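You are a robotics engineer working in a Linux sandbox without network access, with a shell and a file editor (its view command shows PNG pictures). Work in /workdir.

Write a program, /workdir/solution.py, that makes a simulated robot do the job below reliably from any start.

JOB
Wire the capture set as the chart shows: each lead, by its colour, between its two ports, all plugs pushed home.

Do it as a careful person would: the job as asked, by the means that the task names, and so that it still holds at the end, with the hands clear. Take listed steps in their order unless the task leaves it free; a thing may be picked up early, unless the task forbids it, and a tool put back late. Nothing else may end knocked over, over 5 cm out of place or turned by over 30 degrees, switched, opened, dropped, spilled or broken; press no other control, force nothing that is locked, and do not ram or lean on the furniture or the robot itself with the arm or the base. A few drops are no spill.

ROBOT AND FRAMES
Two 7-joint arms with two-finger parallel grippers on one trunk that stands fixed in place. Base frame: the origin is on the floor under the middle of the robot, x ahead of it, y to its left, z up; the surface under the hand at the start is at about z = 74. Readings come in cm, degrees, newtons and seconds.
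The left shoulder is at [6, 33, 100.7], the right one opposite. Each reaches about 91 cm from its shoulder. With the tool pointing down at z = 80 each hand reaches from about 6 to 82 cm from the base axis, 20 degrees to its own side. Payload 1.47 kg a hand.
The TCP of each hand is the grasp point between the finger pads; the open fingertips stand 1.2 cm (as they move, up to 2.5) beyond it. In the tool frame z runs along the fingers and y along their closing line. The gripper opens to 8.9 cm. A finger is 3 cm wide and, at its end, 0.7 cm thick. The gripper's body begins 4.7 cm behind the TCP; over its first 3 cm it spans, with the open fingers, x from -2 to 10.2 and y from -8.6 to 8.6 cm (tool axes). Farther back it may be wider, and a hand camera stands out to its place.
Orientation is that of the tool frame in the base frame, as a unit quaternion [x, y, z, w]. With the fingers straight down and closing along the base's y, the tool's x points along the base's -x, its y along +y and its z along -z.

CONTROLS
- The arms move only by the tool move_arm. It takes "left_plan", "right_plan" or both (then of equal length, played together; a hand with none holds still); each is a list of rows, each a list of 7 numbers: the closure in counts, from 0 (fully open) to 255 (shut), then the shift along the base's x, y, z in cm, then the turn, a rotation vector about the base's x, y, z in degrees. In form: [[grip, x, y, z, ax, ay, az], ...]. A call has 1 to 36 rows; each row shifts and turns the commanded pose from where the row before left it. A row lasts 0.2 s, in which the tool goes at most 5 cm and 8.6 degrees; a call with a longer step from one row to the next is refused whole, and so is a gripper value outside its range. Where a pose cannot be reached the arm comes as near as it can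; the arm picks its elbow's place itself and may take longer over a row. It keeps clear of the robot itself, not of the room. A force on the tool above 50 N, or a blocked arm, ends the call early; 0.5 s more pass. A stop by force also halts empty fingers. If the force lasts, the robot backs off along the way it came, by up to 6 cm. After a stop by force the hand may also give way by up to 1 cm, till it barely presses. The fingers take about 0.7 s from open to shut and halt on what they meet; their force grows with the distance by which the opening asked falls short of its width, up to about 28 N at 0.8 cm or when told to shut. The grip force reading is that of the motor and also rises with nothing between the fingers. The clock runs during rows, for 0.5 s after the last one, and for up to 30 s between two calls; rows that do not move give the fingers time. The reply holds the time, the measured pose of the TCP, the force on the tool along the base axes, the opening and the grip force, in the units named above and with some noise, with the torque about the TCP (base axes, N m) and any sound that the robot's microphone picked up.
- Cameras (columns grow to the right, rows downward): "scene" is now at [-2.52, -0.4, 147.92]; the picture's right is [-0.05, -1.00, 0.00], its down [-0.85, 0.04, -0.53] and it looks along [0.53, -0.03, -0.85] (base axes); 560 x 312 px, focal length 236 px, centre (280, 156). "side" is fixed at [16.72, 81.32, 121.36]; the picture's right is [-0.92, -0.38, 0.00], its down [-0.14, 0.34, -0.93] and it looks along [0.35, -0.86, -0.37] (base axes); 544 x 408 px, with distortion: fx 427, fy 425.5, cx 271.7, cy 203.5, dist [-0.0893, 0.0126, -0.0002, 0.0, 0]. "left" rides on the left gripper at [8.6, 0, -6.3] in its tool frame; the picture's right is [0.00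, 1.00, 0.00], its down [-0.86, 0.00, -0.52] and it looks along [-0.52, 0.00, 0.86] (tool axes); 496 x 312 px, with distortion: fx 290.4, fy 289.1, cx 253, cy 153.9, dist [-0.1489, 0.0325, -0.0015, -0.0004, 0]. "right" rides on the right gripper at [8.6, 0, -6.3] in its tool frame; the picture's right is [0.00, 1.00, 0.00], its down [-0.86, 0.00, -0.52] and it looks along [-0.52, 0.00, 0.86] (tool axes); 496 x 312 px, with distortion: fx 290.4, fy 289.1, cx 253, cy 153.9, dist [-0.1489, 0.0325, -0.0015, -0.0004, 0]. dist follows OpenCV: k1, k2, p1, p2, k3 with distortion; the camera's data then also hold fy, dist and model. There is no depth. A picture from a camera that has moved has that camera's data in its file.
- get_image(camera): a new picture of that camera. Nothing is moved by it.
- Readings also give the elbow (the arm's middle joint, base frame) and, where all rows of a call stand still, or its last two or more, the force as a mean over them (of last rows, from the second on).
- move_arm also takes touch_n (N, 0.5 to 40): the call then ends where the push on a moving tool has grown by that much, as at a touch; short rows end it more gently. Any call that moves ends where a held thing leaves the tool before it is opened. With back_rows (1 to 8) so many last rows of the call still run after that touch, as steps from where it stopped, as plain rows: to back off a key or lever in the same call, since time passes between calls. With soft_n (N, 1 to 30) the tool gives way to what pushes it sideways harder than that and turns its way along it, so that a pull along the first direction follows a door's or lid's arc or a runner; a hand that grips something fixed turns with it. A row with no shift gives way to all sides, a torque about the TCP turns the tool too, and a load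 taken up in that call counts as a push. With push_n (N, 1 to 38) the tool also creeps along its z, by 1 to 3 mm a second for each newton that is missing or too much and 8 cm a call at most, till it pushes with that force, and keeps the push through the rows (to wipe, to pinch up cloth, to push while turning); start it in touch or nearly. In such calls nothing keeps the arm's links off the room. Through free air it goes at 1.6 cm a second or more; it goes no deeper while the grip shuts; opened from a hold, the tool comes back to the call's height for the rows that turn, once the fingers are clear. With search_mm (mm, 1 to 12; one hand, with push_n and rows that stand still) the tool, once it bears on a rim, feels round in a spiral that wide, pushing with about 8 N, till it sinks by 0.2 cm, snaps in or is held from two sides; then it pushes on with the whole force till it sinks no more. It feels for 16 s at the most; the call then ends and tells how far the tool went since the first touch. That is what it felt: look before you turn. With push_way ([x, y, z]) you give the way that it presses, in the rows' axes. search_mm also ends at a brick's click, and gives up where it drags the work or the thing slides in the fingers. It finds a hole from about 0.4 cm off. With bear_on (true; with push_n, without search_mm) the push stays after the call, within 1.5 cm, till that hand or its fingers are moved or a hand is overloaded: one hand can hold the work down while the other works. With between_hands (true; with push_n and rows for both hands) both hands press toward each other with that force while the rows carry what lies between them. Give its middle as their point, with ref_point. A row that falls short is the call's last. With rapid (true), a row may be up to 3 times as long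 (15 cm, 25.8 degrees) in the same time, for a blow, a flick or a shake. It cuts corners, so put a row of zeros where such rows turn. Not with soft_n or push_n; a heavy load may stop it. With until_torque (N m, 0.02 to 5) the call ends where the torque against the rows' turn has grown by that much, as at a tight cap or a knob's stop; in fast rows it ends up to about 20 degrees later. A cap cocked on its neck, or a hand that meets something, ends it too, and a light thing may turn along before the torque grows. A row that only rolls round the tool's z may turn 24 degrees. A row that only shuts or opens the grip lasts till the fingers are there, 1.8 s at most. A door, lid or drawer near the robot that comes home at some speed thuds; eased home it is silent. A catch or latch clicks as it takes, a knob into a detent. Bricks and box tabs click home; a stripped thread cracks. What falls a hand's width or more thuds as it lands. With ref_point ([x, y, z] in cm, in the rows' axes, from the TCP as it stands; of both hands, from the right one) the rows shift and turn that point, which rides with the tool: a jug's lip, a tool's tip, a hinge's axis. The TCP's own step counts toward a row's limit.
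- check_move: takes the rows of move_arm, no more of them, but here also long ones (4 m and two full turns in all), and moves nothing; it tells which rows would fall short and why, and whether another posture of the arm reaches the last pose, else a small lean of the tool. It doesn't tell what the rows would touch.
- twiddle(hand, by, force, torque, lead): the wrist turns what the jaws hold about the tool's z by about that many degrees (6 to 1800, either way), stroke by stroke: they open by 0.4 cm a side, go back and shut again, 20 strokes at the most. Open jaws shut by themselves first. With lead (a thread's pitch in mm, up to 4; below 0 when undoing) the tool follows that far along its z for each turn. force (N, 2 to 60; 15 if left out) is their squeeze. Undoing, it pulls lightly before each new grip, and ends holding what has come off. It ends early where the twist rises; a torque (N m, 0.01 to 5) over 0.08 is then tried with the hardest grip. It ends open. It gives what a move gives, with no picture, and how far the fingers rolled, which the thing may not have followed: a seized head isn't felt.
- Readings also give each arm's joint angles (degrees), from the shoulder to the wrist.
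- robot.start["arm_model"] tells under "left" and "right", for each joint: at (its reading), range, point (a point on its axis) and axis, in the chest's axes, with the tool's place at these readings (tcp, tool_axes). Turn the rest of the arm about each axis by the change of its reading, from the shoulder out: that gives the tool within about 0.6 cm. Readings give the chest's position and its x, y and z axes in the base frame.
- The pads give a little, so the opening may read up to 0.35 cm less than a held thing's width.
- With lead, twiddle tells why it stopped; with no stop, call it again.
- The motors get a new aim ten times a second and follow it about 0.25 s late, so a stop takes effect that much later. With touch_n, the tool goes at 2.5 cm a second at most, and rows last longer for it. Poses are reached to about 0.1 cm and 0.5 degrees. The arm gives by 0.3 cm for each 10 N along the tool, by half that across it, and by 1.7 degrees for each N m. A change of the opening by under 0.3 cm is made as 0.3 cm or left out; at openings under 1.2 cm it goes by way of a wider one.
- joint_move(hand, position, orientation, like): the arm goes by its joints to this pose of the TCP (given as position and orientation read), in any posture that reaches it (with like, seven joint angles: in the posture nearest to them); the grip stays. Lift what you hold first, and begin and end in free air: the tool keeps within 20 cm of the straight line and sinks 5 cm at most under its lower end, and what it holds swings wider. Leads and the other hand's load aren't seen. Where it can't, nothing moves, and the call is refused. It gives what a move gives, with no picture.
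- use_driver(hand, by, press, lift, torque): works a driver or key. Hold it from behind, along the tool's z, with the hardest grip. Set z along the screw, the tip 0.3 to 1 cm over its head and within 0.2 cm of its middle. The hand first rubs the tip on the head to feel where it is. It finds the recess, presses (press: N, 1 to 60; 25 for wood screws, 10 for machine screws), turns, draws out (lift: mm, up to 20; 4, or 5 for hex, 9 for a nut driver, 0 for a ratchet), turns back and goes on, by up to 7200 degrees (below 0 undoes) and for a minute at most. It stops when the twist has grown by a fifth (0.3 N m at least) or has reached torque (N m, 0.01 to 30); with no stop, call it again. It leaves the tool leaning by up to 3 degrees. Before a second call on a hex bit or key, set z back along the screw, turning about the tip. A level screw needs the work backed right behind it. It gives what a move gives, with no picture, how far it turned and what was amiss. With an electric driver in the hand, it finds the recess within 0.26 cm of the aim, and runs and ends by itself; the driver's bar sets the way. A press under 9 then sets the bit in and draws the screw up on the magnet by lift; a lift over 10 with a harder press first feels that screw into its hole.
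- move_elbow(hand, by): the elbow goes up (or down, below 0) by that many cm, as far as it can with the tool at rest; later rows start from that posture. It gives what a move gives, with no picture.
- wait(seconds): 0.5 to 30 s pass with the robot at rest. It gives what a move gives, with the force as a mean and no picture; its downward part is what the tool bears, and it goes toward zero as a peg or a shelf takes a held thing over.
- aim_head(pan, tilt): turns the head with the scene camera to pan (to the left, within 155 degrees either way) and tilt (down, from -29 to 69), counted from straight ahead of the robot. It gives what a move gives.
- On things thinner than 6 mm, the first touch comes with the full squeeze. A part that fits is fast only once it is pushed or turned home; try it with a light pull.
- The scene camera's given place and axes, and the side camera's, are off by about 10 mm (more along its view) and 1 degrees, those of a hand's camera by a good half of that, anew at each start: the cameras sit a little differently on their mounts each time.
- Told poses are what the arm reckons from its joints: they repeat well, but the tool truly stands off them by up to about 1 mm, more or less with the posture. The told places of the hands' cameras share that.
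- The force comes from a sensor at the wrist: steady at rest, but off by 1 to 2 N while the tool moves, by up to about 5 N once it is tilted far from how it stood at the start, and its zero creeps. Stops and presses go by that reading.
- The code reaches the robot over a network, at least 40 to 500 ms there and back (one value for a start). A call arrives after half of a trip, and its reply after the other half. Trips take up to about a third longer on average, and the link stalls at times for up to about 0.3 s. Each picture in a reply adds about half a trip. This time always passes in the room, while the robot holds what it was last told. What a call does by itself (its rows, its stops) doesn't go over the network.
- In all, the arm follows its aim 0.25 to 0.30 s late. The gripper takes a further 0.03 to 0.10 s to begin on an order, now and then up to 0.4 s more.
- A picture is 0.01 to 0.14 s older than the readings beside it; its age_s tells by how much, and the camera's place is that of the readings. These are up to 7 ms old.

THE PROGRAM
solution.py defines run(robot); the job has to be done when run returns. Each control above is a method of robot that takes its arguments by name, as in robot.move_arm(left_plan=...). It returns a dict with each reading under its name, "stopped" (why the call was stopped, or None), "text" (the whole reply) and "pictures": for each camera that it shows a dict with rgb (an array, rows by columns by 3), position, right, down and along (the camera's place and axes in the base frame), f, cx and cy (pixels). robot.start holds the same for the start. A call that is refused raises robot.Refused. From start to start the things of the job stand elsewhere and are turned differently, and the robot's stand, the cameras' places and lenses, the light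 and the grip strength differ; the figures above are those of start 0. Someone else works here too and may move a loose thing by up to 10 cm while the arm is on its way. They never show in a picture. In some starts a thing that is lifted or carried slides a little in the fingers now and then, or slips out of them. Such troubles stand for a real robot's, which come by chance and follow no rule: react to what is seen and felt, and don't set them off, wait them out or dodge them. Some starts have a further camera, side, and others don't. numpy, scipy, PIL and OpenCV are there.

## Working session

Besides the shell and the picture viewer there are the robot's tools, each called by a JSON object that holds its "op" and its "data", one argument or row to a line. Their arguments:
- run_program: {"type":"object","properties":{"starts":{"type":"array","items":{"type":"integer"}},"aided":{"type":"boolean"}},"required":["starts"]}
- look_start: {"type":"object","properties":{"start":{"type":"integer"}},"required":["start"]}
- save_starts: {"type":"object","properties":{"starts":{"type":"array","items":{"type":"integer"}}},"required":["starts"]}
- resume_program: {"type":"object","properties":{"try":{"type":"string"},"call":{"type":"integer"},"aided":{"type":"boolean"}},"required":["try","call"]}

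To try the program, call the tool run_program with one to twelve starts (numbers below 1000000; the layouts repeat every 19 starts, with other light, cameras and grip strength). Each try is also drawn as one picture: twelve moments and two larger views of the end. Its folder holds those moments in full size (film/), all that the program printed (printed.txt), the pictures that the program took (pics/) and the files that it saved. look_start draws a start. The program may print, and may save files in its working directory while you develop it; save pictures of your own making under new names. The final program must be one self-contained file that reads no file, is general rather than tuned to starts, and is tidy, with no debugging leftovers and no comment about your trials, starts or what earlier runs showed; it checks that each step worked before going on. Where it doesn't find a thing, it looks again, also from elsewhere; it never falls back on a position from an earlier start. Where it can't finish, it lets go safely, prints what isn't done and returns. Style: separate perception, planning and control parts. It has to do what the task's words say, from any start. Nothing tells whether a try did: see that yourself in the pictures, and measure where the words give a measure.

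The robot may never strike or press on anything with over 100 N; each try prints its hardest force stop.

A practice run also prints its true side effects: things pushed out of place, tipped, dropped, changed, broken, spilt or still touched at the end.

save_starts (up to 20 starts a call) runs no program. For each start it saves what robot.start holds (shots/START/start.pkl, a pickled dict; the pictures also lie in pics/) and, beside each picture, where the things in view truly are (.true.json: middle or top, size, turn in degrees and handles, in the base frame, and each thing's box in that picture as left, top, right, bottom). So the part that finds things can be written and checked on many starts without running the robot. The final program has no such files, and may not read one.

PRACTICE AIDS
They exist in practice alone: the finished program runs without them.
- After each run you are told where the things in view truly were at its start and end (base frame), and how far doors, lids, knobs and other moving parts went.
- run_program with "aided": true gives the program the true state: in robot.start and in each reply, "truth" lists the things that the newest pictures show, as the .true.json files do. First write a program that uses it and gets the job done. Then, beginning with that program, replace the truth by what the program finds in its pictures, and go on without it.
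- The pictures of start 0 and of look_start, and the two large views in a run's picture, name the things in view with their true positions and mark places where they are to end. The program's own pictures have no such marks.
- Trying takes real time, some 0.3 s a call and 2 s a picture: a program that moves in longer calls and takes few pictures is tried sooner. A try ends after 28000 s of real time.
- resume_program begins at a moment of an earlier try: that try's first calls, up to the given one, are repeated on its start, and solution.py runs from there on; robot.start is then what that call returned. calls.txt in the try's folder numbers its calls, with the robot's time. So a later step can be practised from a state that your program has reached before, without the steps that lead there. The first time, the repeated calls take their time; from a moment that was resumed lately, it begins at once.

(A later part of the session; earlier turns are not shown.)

{"op": "run_program", "data": {
  "starts": [1011,1053,1065,1063,1055,1007,1009,1001,1043,1012,1019,1067]
}}

```text
start 1011: the program ran to its end; ended at 823 s after 499 calls; force stops 0; side effects: none; picture: runs/032_start1011/film.png
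truly, at the start (base frame, cm): orange lead middle [32.5, 10.8, 74.3]; orange plug middle [43.5, 7.4, 74.5], turned -119.0 degrees; orange plug middle [41.2, 3.2, 74.5], turned -119.0 degrees; blue lead middle [36.3, -2.4, 74.3]; blue plug middle [47.1, 1.6, 74.6], turned -82.0 degrees; blue plug middle [47.8, -3.1, 74.6], turned -82.0 degrees; yellow lead middle [24.2, 26.0, 74.3]; yellow plug middle [35.8, 26.6, 74.6], turned -99.0 degrees; yellow plug middle [35.0, 21.9, 74.6], turned -99.0 degrees; green lead middle [35.7, 18.4, 74.6]; green plug middle [47.0, 21.4, 74.6], turned -87.0 degrees; green plug middle [47.2, 16.6, 74.6], turned -87.0 degrees; small spray bottle middle [39.0, 39.5, 79.3], turned -90.0 degrees; lens brush middle [32.0, 39.0, 78.4], turned -90.0 degrees; caddy middle [54.5, 52.2, 75.4], turned -90.0 degrees; duster middle [31.4, 54.3, 76.1], its own corners [[23.3, 59.2, 74.3], [30.1, 53.7, 74.1], [27.3, 49.5, 76.2], [39.2, 65.3, 74.1]], 28% lying open
truly, at the end (base frame, cm): orange lead middle [38.1, 27.3, 75.5]; orange plug middle [48.9, 33.4, 77.2], turned -90.0 degrees; orange plug middle [48.9, 22.5, 77.2], turned -90.0 degrees; blue lead middle [37.9, 23.4, 76.0]; blue plug middle [48.9, 28.6, 77.2], turned -90.0 degrees; blue plug middle [48.9, 18.3, 77.2], turned -90.0 degrees; yellow lead middle [42.3, 13.0, 76.6]; yellow plug middle [48.9, 14.1, 77.2], turned -90.0 degrees; yellow plug middle [48.9, 0.7, 77.2], turned -91.0 degrees; green lead middle [38.8, 0.2, 75.7]; green plug middle [49.2, 9.9, 77.2], turned -90.0 degrees; green plug middle [49.2, -9.5, 77.2], turned -90.0 degrees
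Done: all plugs were seen home in their ports.
end 822.8 499

start 1053: the program ran to its end; ended at 1104 s after 579 calls; force stops 0; side effects: none; picture: runs/032_start1053/film.png
truly, at the start (base frame, cm): orange lead middle [35.4, -1.8, 74.4]; orange plug middle [46.1, -6.1, 74.5], turned -124.0 degrees; orange plug middle [43.4, -10.1, 74.5], turned -125.0 degrees; blue lead middle [26.1, -13.0, 74.3]; blue plug middle [37.5, -14.8, 74.6], turned -111.0 degrees; blue plug middle [35.7, -19.3, 74.6], turned -111.0 degrees; yellow lead middle [32.3, 13.0, 74.5]; yellow plug middle [43.3, 17.3, 74.6], turned -79.0 degrees; yellow plug middle [43.5, 12.5, 74.6], turned -79.0 degrees; green lead middle [28.8, 6.2, 74.4]; green plug middle [40.2, 5.3, 74.6], turned -109.0 degrees; green plug middle [39.4, 0.5, 74.6], turned -103.0 degrees; small spray bottle middle [39.0, 24.5, 79.3], turned -90.0 degrees; lens brush middle [32.0, 24.0, 78.4], turned -90.0 degrees; caddy middle [54.5, 37.2, 75.4], turned -90.0 degrees; duster middle [31.4, 39.3, 76.1], its own corners [[23.3, 44.2, 74.3], [30.2, 38.6, 74.1], [27.3, 34.5, 76.2], [39.2, 50.3, 74.1]], 28% lying open
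truly, at the end (base frame, cm): orange lead middle [38.0, 13.0, 75.7]; orange plug middle [48.9, 18.4, 77.2], turned -90.0 degrees; orange plug middle [48.9, 7.5, 77.2], turned -90.0 degrees; blue lead middle [38.0, 8.8, 75.7]; blue plug middle [48.9, 13.6, 77.2], turned -90.0 degrees; blue plug middle [48.9, 3.3, 77.2], turned -90.0 degrees; yellow lead middle [38.1, -7.7, 75.5]; yellow plug middle [48.9, -0.9, 77.1], turned -89.0 degrees; yellow plug middle [48.9, -14.3, 77.2], turned -90.0 degrees; green lead middle [38.8, -14.8, 75.8]; green plug middle [49.2, -5.1, 77.2], turned -90.0 degrees; green plug middle [49.2, -24.5, 77.2], turned -90.0 degrees
Setback: there is no steady place to take the cable.
Done: all plugs were seen home in their ports.
end 1103.6 579

start 1065: the program ran to its end; ended at 1047 s after 601 calls; force stops 0; side effects: none; picture: runs/032_start1065/film.png
truly, at the start (base frame, cm): orange lead middle [34.4, -4.0, 74.3]; orange plug middle [44.0, 2.4, 74.5], turned -69.0 degrees; orange plug middle [45.7, -2.1, 74.5], turned -69.0 degrees; blue lead middle [34.0, -16.3, 74.3]; blue plug middle [43.0, -9.0, 74.6], turned -63.0 degrees; blue plug middle [45.2, -13.3, 74.6], turned -63.0 degrees; yellow lead middle [35.5, 29.7, 74.3]; yellow plug middle [46.8, 27.3, 74.6], turned -114.0 degrees; yellow plug middle [44.8, 22.9, 74.6], turned -114.0 degrees; green lead middle [35.5, 7.8, 74.3]; green plug middle [46.0, 13.0, 74.6], turned -75.0 degrees; green plug middle [47.2, 8.4, 74.6], turned -75.0 degrees; small spray bottle middle [44.0, 34.5, 79.3], turned -90.0 degrees; lens brush middle [37.0, 34.0, 78.4], turned -90.0 degrees; red scrap tray middle [45.0, -24.5, 75.0], turned -90.0 degrees; worn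 stick module middle [56.0, -25.0, 76.0], turned -90.0 degrees
truly, at the end (base frame, cm): orange lead middle [43.0, 23.1, 75.7]; orange plug middle [53.9, 28.4, 77.2], turned -90.0 degrees; orange plug middle [53.9, 17.5, 77.2], turned -90.0 degrees; blue lead middle [42.9, 18.6, 75.6]; blue plug middle [53.9, 23.6, 77.2], turned -90.0 degrees; blue plug middle [53.9, 13.3, 77.2], turned -90.0 degrees; yellow lead middle [43.1, 2.5, 75.5]; yellow plug middle [53.9, 9.1, 77.2], turned -90.0 degrees; yellow plug middle [53.9, -4.3, 77.1], turned -90.0 degrees; green lead middle [43.8, -4.7, 75.8]; green plug middle [54.2, 4.9, 77.2], turned -90.0 degrees; green plug middle [54.2, -14.5, 77.2], turned -90.0 degrees
Done: all plugs were seen home in their ports.
end 1046.8 601

start 1063: the program ran to its end; ended at 1012 s after 561 calls; force stops 1, the hardest at 57 N; side effects: none; picture: runs/032_start1063/film.png
truly, at the start (base frame, cm): orange lead middle [45.1, 8.8, 74.8]; orange plug middle [55.8, 5.0, 74.5], turned -122.0 degrees; orange plug middle [53.3, 0.9, 74.5], turned -122.0 degrees; blue lead middle [34.8, -4.4, 74.3]; blue plug middle [46.4, -4.8, 74.6], turned -104.0 degrees; blue plug middle [45.2, -9.5, 74.6], turned -104.0 degrees; yellow lead middle [40.2, 16.0, 74.4]; yellow plug middle [48.9, 23.7, 74.6], turned -62.0 degrees; yellow plug middle [51.2, 19.5, 74.6], turned -62.0 degrees; green lead middle [39.2, 12.2, 74.4]; green plug middle [50.7, 13.4, 74.6], turned -95.0 degrees; green plug middle [50.8, 10.0, 74.6], turned -90.0 degrees; lens brush middle [42.0, 34.0, 78.4], turned -90.0 degrees; small spray bottle middle [49.0, 34.5, 79.3], turned -90.0 degrees; duster middle [41.4, 49.3, 76.1], its own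 corners [[33.3, 54.2, 74.3], [40.2, 48.6, 74.1], [37.3, 44.5, 76.2], [49.2, 60.3, 74.1]], 28% lying open; caddy middle [64.5, 47.2, 75.4], turned -90.0 degrees
truly, at the end (base frame, cm): orange lead middle [48.0, 23.1, 76.0]; orange plug middle [58.9, 28.4, 77.2], turned -90.0 degrees; orange plug middle [58.9, 17.5, 77.2], turned -90.0 degrees; blue lead middle [47.9, 18.7, 75.7]; blue plug middle [58.9, 23.6, 77.2], turned -89.0 degrees; blue plug middle [58.9, 13.3, 77.2], turned -90.0 degrees; yellow lead middle [48.1, 2.3, 75.8]; yellow plug middle [58.9, 9.1, 77.2], turned -90.0 degrees; yellow plug middle [58.9, -4.3, 77.2], turned -90.0 degrees; green lead middle [48.9, -4.6, 75.9]; green plug middle [59.2, 4.9, 77.2], turned -90.0 degrees; green plug middle [59.2, -14.5, 77.2], turned 85.0 degrees
Setback: the left hand did not get where it was sent: stopped in row 1 (left hand): the force on the tool passed its limit at 57 N (the readings are from after the stop); the commanded pose is now the measured one.
Done: all plugs were seen home in their ports.
end 1011.9 561

start 1055: the program ran to its end; ended at 978 s after 528 calls; force stops 5, the hardest at 50 N; side effects: none; picture: runs/032_start1055/film.png
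truly, at the start (base frame, cm): orange lead middle [24.1, -1.2, 74.3]; orange plug middle [35.1, 2.2, 74.5], turned -85.0 degrees; orange plug middle [35.5, -2.6, 74.5], turned -85.0 degrees; blue lead middle [27.3, -24.3, 74.3]; blue plug middle [36.8, -17.8, 74.6], turned -67.0 degrees; blue plug middle [38.6, -22.2, 74.6], turned -67.0 degrees; yellow lead middle [32.9, 19.9, 74.3]; yellow plug middle [44.6, 18.5, 74.6], turned -114.0 degrees; yellow plug middle [42.6, 14.1, 74.6], turned -114.0 degrees; green lead middle [36.0, -0.4, 74.5]; green plug middle [47.7, -0.8, 74.6], turned -106.0 degrees; green plug middle [46.4, -5.5, 74.6], turned -106.0 degrees; small spray bottle middle [39.0, 24.5, 79.3], turned -90.0 degrees; red scrap tray middle [40.0, -34.5, 75.0], turned -90.0 degrees; lens brush middle [32.0, 24.0, 78.4], turned -90.0 degrees; worn stick module middle [51.0, -35.0, 76.0], turned -90.0 degrees
truly, at the end (base frame, cm): orange lead middle [37.9, 13.1, 75.8]; orange plug middle [48.9, 18.4, 77.2], turned -90.0 degrees; orange plug middle [48.9, 7.5, 77.2], turned -90.0 degrees; blue lead middle [37.9, 8.6, 75.6]; blue plug middle [48.9, 13.6, 77.2], turned -90.0 degrees; blue plug middle [48.9, 3.3, 77.2], turned -90.0 degrees; yellow lead middle [47.4, 2.1, 80.1]; yellow plug middle [44.5, -0.9, 75.4], turned -95.0 degrees; yellow plug middle [47.0, -6.7, 75.3], turned -101.0 degrees; green lead middle [38.9, -14.9, 75.6]; green plug middle [49.2, -5.1, 77.2], turned -90.0 degrees; green plug middle [49.2, -24.5, 77.2], turned -90.0 degrees
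Setback: the yellow plug is not in its port.
Setback: the right hand did not get where it was sent: stopped in row 4 (right hand): the force on the tool passed its limit at 50 N (the readings are from after the stop); the commanded pose is now the measured one.
Setback: the right hand did not get where it was sent: stopped in row 4 (right hand): the force on the tool passed its limit at 50 N (the readings are from after the stop); the commanded pose is now the measured one.
Setback: the right hand did not get where it was sent: stopped in row 5 (right hand): the force on the tool passed its limit at 50 N (the readings are from after the stop); the commanded pose is now the measured one.
Setback: the right hand did not get where it was sent: stopped in row 4 (right hand): the force on the tool passed its limit at 50 N (the readings are from after the stop); the commanded pose is now the measured one.
Setback: the right hand did not get where it was sent: stopped in row 5 (right hand): the force on the tool passed its limit at 50 N (the readings are from after the stop); the commanded pose is now the measured one.
Not done: these leads are not wired: yellow.
end 977.5 528

start 1007: the program ran to its end; ended at 668 s after 414 calls; force stops 0; side effects: none; picture: runs/032_start1007/film.png
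truly, at the start (base frame, cm): orange lead middle [36.4, 4.2, 74.3]; orange plug middle [47.9, 3.9, 74.5], turned -103.0 degrees; orange plug middle [46.8, -0.7, 74.5], turned -103.0 degrees; blue lead middle [32.0, -12.0, 74.3]; blue plug middle [43.1, -8.8, 74.6], turned -86.0 degrees; blue plug middle [43.4, -13.6, 74.6], turned -86.0 degrees; yellow lead middle [33.7, 20.9, 74.3]; yellow plug middle [45.0, 23.2, 74.6], turned -90.0 degrees; yellow plug middle [45.0, 18.5, 74.6], turned -90.0 degrees; green lead middle [43.9, 14.5, 74.5]; green plug middle [52.0, 21.9, 74.6], turned -103.0 degrees; green plug middle [51.0, 17.2, 74.6], turned -101.0 degrees; lens brush middle [37.0, 34.0, 78.4], turned -90.0 degrees; small spray bottle middle [44.0, 34.5, 79.3], turned -90.0 degrees; red scrap tray middle [45.0, -24.5, 75.0], turned -90.0 degrees; worn stick module middle [56.0, -25.0, 76.0], turned -90.0 degrees
truly, at the end (base frame, cm): orange lead middle [43.0, 23.0, 75.7]; orange plug middle [54.0, 28.4, 77.2], turned -90.0 degrees; orange plug middle [53.9, 17.5, 77.2], turned -90.0 degrees; blue lead middle [42.9, 18.5, 75.9]; blue plug middle [53.9, 23.6, 77.2], turned -90.0 degrees; blue plug middle [53.9, 13.3, 77.3], turned -90.0 degrees; yellow lead middle [43.1, 2.5, 75.6]; yellow plug middle [53.9, 9.1, 77.2], turned -90.0 degrees; yellow plug middle [53.9, -4.3, 77.2], turned -90.0 degrees; green lead middle [48.0, -8.0, 75.9]; green plug middle [54.2, -14.5, 77.2], turned -90.0 degrees; green plug middle [54.2, 4.9, 77.2], turned -90.0 degrees
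Done: all plugs were seen home in their ports.
end 668.0 414

start 1009: the program ran to its end; ended at 874 s after 501 calls; force stops 0; side effects: none; picture: runs/032_start1009/film.png
truly, at the start (base frame, cm): orange lead middle [26.6, -4.3, 74.3]; orange plug middle [37.8, -6.9, 74.5], turned -115.0 degrees; orange plug middle [35.7, -11.2, 74.5], turned -115.0 degrees; blue lead middle [30.4, -26.8, 74.3]; blue plug middle [39.3, -19.5, 74.6], turned -62.0 degrees; blue plug middle [41.5, -23.7, 74.6], turned -62.0 degrees; yellow lead middle [28.7, 12.7, 74.3]; yellow plug middle [38.4, 19.0, 74.6], turned -69.0 degrees; yellow plug middle [40.1, 14.5, 74.6], turned -69.0 degrees; green lead middle [35.0, -6.5, 74.4]; green plug middle [46.5, -8.7, 74.6], turned -112.0 degrees; green plug middle [44.7, -13.2, 74.6], turned -112.0 degrees; small spray bottle middle [39.0, 24.5, 79.3], turned -90.0 degrees; lens brush middle [32.0, 24.0, 78.4], turned -90.0 degrees; worn stick module middle [51.0, -35.0, 76.0], turned -90.0 degrees; red scrap tray middle [40.0, -34.5, 75.0], turned -90.0 degrees
truly, at the end (base frame, cm): orange lead middle [38.0, 13.0, 75.8]; orange plug middle [48.9, 18.4, 77.2], turned -90.0 degrees; orange plug middle [48.9, 7.5, 77.2], turned -90.0 degrees; blue lead middle [37.9, 8.5, 75.7]; blue plug middle [48.9, 13.6, 77.2], turned -90.0 degrees; blue plug middle [48.9, 3.3, 77.2], turned -90.0 degrees; yellow lead middle [38.1, -7.5, 75.6]; yellow plug middle [48.9, -0.9, 77.2], turned -90.0 degrees; yellow plug middle [48.9, -14.3, 77.1], turned -90.0 degrees; green lead middle [38.9, -14.9, 75.6]; green plug middle [49.2, -5.1, 77.2], turned -89.0 degrees; green plug middle [49.2, -24.5, 77.2], turned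 -90.0 degrees
Setback: the fingers did not get the plug squarely.
Done: all plugs were seen home in their ports.
end 873.9 501

start 1001: the program ran to its end; ended at 1052 s after 548 calls; force stops 0; side effects: none; picture: runs/032_start1001/film.png
truly, at the start (base frame, cm): orange lead middle [33.6, -2.8, 74.4]; orange plug middle [44.3, -7.3, 74.5], turned -126.0 degrees; orange plug middle [41.4, -11.2, 74.6], turned -125.0 degrees; blue lead middle [40.9, -9.5, 74.3]; blue plug middle [51.8, -13.1, 74.6], turned -120.0 degrees; blue plug middle [49.4, -17.3, 74.6], turned -120.0 degrees; yellow lead middle [34.5, 21.3, 74.3]; yellow plug middle [45.6, 18.0, 74.6], turned -120.0 degrees; yellow plug middle [43.3, 13.9, 74.6], turned -120.0 degrees; green lead middle [41.2, 12.6, 74.4]; green plug middle [52.6, 10.4, 74.6], turned -111.0 degrees; green plug middle [50.9, 5.9, 74.6], turned -111.0 degrees; small spray bottle middle [44.0, 24.5, 79.3], turned -90.0 degrees; lens brush middle [37.0, 24.0, 78.4], turned -90.0 degrees; worn stick module middle [56.0, -35.0, 76.0], turned -90.0 degrees; pink parts holder middle [56.0, -35.0, 74.5], turned -90.0 degrees
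truly, at the end (base frame, cm): orange lead middle [43.0, 13.2, 75.7]; orange plug middle [53.9, 18.4, 77.2], turned -90.0 degrees; orange plug middle [53.9, 7.5, 77.2], turned -90.0 degrees; blue lead middle [42.9, 8.6, 75.6]; blue plug middle [53.9, 13.6, 77.2], turned -90.0 degrees; blue plug middle [53.9, 3.3, 77.2], turned -90.0 degrees; yellow lead middle [43.1, -7.6, 75.6]; yellow plug middle [54.0, -0.9, 77.2], turned -90.0 degrees; yellow plug middle [53.9, -14.3, 77.2], turned -90.0 degrees; green lead middle [43.9, -14.6, 75.5]; green plug middle [54.2, -5.1, 77.2], turned -90.0 degrees; green plug middle [54.2, -24.5, 77.2], turned -90.0 degrees
Done: all plugs were seen home in their ports.
end 1051.7 548

start 1043: the program ran to its end; ended at 875 s after 503 calls; force stops 0; side effects: none; picture: runs/032_start1043/film.png
truly, at the start (base frame, cm): orange lead middle [36.4, -3.9, 74.3]; orange plug middle [47.9, -5.2, 74.5], turned -108.0 degrees; orange plug middle [46.4, -9.7, 74.5], turned -108.0 degrees; blue lead middle [35.4, -21.1, 74.3]; blue plug middle [46.1, -16.5, 74.6], turned -79.0 degrees; blue plug middle [47.0, -21.2, 74.6], turned -79.0 degrees; yellow lead middle [40.7, 11.8, 74.3]; yellow plug middle [50.4, 18.1, 74.6], turned -69.0 degrees; yellow plug middle [52.1, 13.6, 74.6], turned -69.0 degrees; green lead middle [46.3, -1.3, 74.3]; green plug middle [57.7, 0.0, 74.6], turned -88.0 degrees; green plug middle [57.8, -4.8, 74.6], turned -88.0 degrees; red scrap tray middle [50.0, -34.5, 75.0], turned -90.0 degrees; lens brush middle [42.0, 24.0, 78.4], turned -90.0 degrees; small spray bottle middle [49.0, 24.5, 79.3], turned -90.0 degrees; worn stick module middle [61.0, -35.0, 76.0], turned -90.0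 degrees
truly, at the end (base frame, cm): orange lead middle [47.9, 13.1, 75.9]; orange plug middle [58.9, 18.4, 77.2], turned -90.0 degrees; orange plug middle [58.9, 7.5, 77.2], turned -90.0 degrees; blue lead middle [47.9, 8.6, 75.6]; blue plug middle [58.9, 13.6, 77.2], turned -90.0 degrees; blue plug middle [58.9, 3.3, 77.2], turned -90.0 degrees; yellow lead middle [48.1, -7.6, 75.8]; yellow plug middle [58.9, -0.9, 77.2], turned -89.0 degrees; yellow plug middle [58.9, -14.3, 77.3], turned -90.0 degrees; green lead middle [48.9, -14.3, 75.6]; green plug middle [59.2, -5.1, 77.2], turned -90.0 degrees; green plug middle [59.2, -24.5, 77.2], turned -90.0 degrees
Done: all plugs were seen home in their ports.
end 874.6 503

start 1012: the program ran to its end; ended at 959 s after 576 calls; force stops 0; side effects: none; picture: runs/032_start1012/film.png
truly, at the start (base frame, cm): orange lead middle [30.1, 0.5, 74.3]; orange plug middle [38.2, 8.7, 74.5], turned -57.0 degrees; orange plug middle [40.8, 4.6, 74.5], turned -57.0 degrees; blue lead middle [30.1, -8.4, 74.3]; blue plug middle [41.6, -6.5, 74.6], turned -91.0 degrees; blue plug middle [41.2, -11.2, 74.6], turned -97.0 degrees; yellow lead middle [31.0, 34.9, 74.3]; yellow plug middle [42.5, 33.8, 74.6], turned -107.0 degrees; yellow plug middle [41.1, 29.2, 74.6], turned -107.0 degrees; green lead middle [34.4, 16.4, 74.3]; green plug middle [43.9, 23.3, 74.6], turned -66.0 degrees; green plug middle [45.9, 19.0, 74.6], turned -66.0 degrees; small spray bottle middle [39.0, 39.5, 79.3], turned -90.0 degrees; lens brush middle [32.0, 39.0, 78.4], turned -90.0 degrees; worn stick module middle [51.0, -20.0, 76.0], turned -90.0 degrees; duster middle [31.4, 54.3, 76.1], its own corners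 [[23.3, 59.2, 74.3], [30.1, 53.7, 74.1], [27.3, 49.5, 76.2], [39.2, 65.3, 74.1]], 28% lying open
truly, at the end (base frame, cm): orange lead middle [37.9, 27.9, 75.7]; orange plug middle [48.9, 33.4, 77.2], turned -89.0 degrees; orange plug middle [48.9, 22.5, 77.2], turned -90.0 degrees; blue lead middle [37.9, 23.5, 75.7]; blue plug middle [48.9, 28.6, 77.2], turned -90.0 degrees; blue plug middle [48.9, 18.3, 77.2], turned -90.0 degrees; yellow lead middle [38.1, 7.6, 75.6]; yellow plug middle [48.9, 14.1, 77.2], turned -89.0 degrees; yellow plug middle [48.9, 0.7, 77.2], turned -90.0 degrees; green lead middle [38.8, 0.2, 75.8]; green plug middle [49.2, 9.9, 77.2], turned -90.0 degrees; green plug middle [49.2, -9.5, 77.2], turned -90.0 degrees
Setback: the left hand did not get where it was sent: stopped in row 10 (left hand): the held thing left the tool; the commanded pose is now the measured one.
Done: all plugs were seen home in their ports.
end 959.3 576

start 1019: the program ran to its end; ended at 1050 s after 580 calls; force stops 0; side effects: none; picture: runs/032_start1019/film.png
truly, at the start (base frame, cm): orange lead middle [34.1, -1.5, 74.4]; orange plug middle [43.0, 4.1, 74.5], turned -77.0 degrees; orange plug middle [46.2, 0.6, 74.5], turned -74.0 degrees; blue lead middle [33.5, -6.9, 74.4]; blue plug middle [44.7, -10.2, 74.6], turned -122.0 degrees; blue plug middle [42.2, -14.4, 74.6], turned -117.0 degrees; yellow lead middle [33.3, 17.3, 74.3]; yellow plug middle [43.7, 22.7, 74.6], turned -71.0 degrees; yellow plug middle [44.5, 18.5, 74.6], turned -74.0 degrees; green lead middle [32.6, 11.7, 74.4]; green plug middle [44.2, 11.2, 74.6], turned -102.0 degrees; green plug middle [43.7, 8.4, 74.6], turned -97.0 degrees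; small spray bottle middle [39.0, 34.5, 79.3], turned -90.0 degrees; worn stick module middle [51.0, -25.0, 76.0], turned -90.0 degrees; lens brush middle [32.0, 34.0, 78.4], turned -90.0 degrees; red scrap tray middle [40.0, -24.5, 75.0], turned -90.0 degrees
truly, at the end (base frame, cm): orange lead middle [37.9, 23.1, 75.8]; orange plug middle [48.9, 28.4, 77.2], turned -90.0 degrees; orange plug middle [48.9, 17.5, 77.2], turned -90.0 degrees; blue lead middle [37.9, 18.6, 75.6]; blue plug middle [48.9, 23.6, 77.2], turned -90.0 degrees; blue plug middle [48.9, 13.3, 77.2], turned -90.0 degrees; yellow lead middle [38.2, 2.5, 75.6]; yellow plug middle [48.9, 9.1, 77.2], turned -90.0 degrees; yellow plug middle [49.0, -4.3, 77.2], turned -90.0 degrees; green lead middle [38.8, -4.9, 75.9]; green plug middle [49.2, 4.9, 77.2], turned -90.0 degrees; green plug middle [49.2, -14.5, 77.2], turned -90.0 degrees
Done: all plugs were seen home in their ports.
end 1049.8 580

start 1067: the program ran to its end; ended at 1116 s after 632 calls; force stops 0; side effects: none; picture: runs/032_start1067/film.png
truly, at the start (base frame, cm): orange lead middle [33.2, -6.6, 74.3]; orange plug middle [42.2, 0.6, 74.5], turned -63.0 degrees; orange plug middle [44.3, -3.7, 74.5], turned -63.0 degrees; blue lead middle [34.9, -17.7, 74.3]; blue plug middle [46.2, -15.0, 74.6], turned -89.0 degrees; blue plug middle [46.3, -19.8, 74.6], turned -89.0 degrees; yellow lead middle [32.0, 24.1, 74.3]; yellow plug middle [43.1, 20.7, 74.6], turned -119.0 degrees; yellow plug middle [40.7, 16.5, 74.6], turned -119.0 degrees; green lead middle [28.3, 8.2, 74.3]; green plug middle [40.0, 9.4, 74.6], turned -96.0 degrees; green plug middle [39.5, 4.6, 74.6], turned -96.0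 degrees; small spray bottle middle [39.0, 29.5, 79.3], turned -90.0 degrees; lens brush middle [32.0, 29.0, 78.4], turned -90.0 degrees; worn stick module middle [51.0, -30.0, 76.0], turned -90.0 degrees; red scrap tray middle [40.0, -29.5, 75.0], turned -90.0 degrees
truly, at the end (base frame, cm): orange lead middle [37.9, 18.0, 75.7]; orange plug middle [48.8, 23.4, 77.2], turned -89.0 degrees; orange plug middle [48.9, 12.5, 77.2], turned -90.0 degrees; blue lead middle [37.9, 13.5, 75.7]; blue plug middle [48.9, 18.6, 77.2], turned -90.0 degrees; blue plug middle [48.9, 8.3, 77.2], turned -90.0 degrees; yellow lead middle [38.1, -2.8, 75.6]; yellow plug middle [48.9, 4.1, 77.2], turned -90.0 degrees; yellow plug middle [48.9, -9.3, 77.2], turned -90.0 degrees; green lead middle [38.8, -9.7, 75.8]; green plug middle [49.2, -0.1, 77.2], turned -90.0 degrees; green plug middle [49.2, -19.5, 77.2], turned -90.0 degrees
Setback: there is no steady place to take the cable.
Setback: there is no steady place to take the cable.
Done: all plugs were seen home in their ports.
end 1116.2 632
```

```bash
cd /workdir; ls runs | tail -15; cat exp/brief.sh; exp/brief.sh 032_start1055 | cut -c1-220 | head -150
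```

```text
027_start69
027_start70
027_start75
032_start1001
032_start1007
032_start1009
032_start1011
032_start1012
032_start1019
032_start1043
032_start1053
032_start1055
032_start1063
032_start1065
032_start1067
#!/bin/sh
# brief notes of a run: $1 run, $2 first call, $3 last call
awk -v a=${2:-0} -v b=${3:-99999} '$1>=a && $1<=b' /workdir/runs/$1/notes.txt | grep -E "==|!!|STOP|REFUSED|search|Trace|Error|cross|HEARD" | grep -v "HEARD snap" | cut -c1-4,12-150
  55 cross ('green', 'orange') {('green', 'orange')}
  55 == MOVE y@27,-53,90
  81 == MOVE b~-30,4
 101 == MOVE b@22,11,0
 127 == MOVE g@22,-19,0
 148 == PLUG blue [39.7  7.2] 6 -> 3.3
 177 == PLUG blue [40.6 16. ] 36 -> 13.6
 206 == MOVE o~30,-4
 226 == PLUG orange [29.8  0.4] 30 -> 18.4
 264 == PLUG orange [35.2 -3.4] -66 -> 7.5
 293 == MOVE y@22,-7,0
 314 == PLUG yellow [38.4 -7.8] 24 -> -14.3
 343 == PLUG yellow [40.  -2.8] 30 -> -0.9
 372 == PLUG green [ 39.  -24.2] -24 -> -24.5
 402 == PLUG green [ 39.3 -15.3] 36 -> -5.1
 428 == INSPECT
 431 HEARD pop, pop
 448 !! Setback: the yellow plug is not in its port.
 462 == PLUG yellow [47.  -7.2] -18 -> -14.3
 469 STOP stopped in row 4 (right hand): the force on the tool passed its limit at 50 N (the readings are from after the stop); the commanded p
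 469 !! Setback: the right hand did not get where it was sent: stopped in row 4 (right hand): the force on the tool passed its limit at 50 N (t
 476 == PLUG yellow [47.3 -6.8] -24 -> -14.3
 483 STOP stopped in row 4 (right hand): the force on the tool passed its limit at 50 N (the readings are from after the stop); the commanded p
 483 !! Setback: the right hand did not get where it was sent: stopped in row 4 (right hand): the force on the tool passed its limit at 50 N (t
 490 == PLUG yellow [47. -7.] -24 -> -14.3
 497 STOP stopped in row 5 (right hand): the force on the tool passed its limit at 50 N (the readings are from after the stop); the commanded p
 497 !! Setback: the right hand did not get where it was sent: stopped in row 5 (right hand): the force on the tool passed its limit at 50 N (t
 504 == PLUG yellow [47. -7.] -24 -> -14.3
 511 STOP stopped in row 4 (right hand): the force on the tool passed its limit at 50 N (the readings are from after the stop); the commanded p
 511 !! Setback: the right hand did not get where it was sent: stopped in row 4 (right hand): the force on the tool passed its limit at 50 N (t
 518 == PLUG yellow [46.9 -7. ] -24 -> -14.3
 525 STOP stopped in row 5 (right hand): the force on the tool passed its limit at 50 N (the readings are from after the stop); the commanded p
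 525 !! Setback: the right hand did not get where it was sent: stopped in row 5 (right hand): the force on the tool passed its limit at 50 N (t
 528 !! Not done: these leads are not wired: yellow.
```

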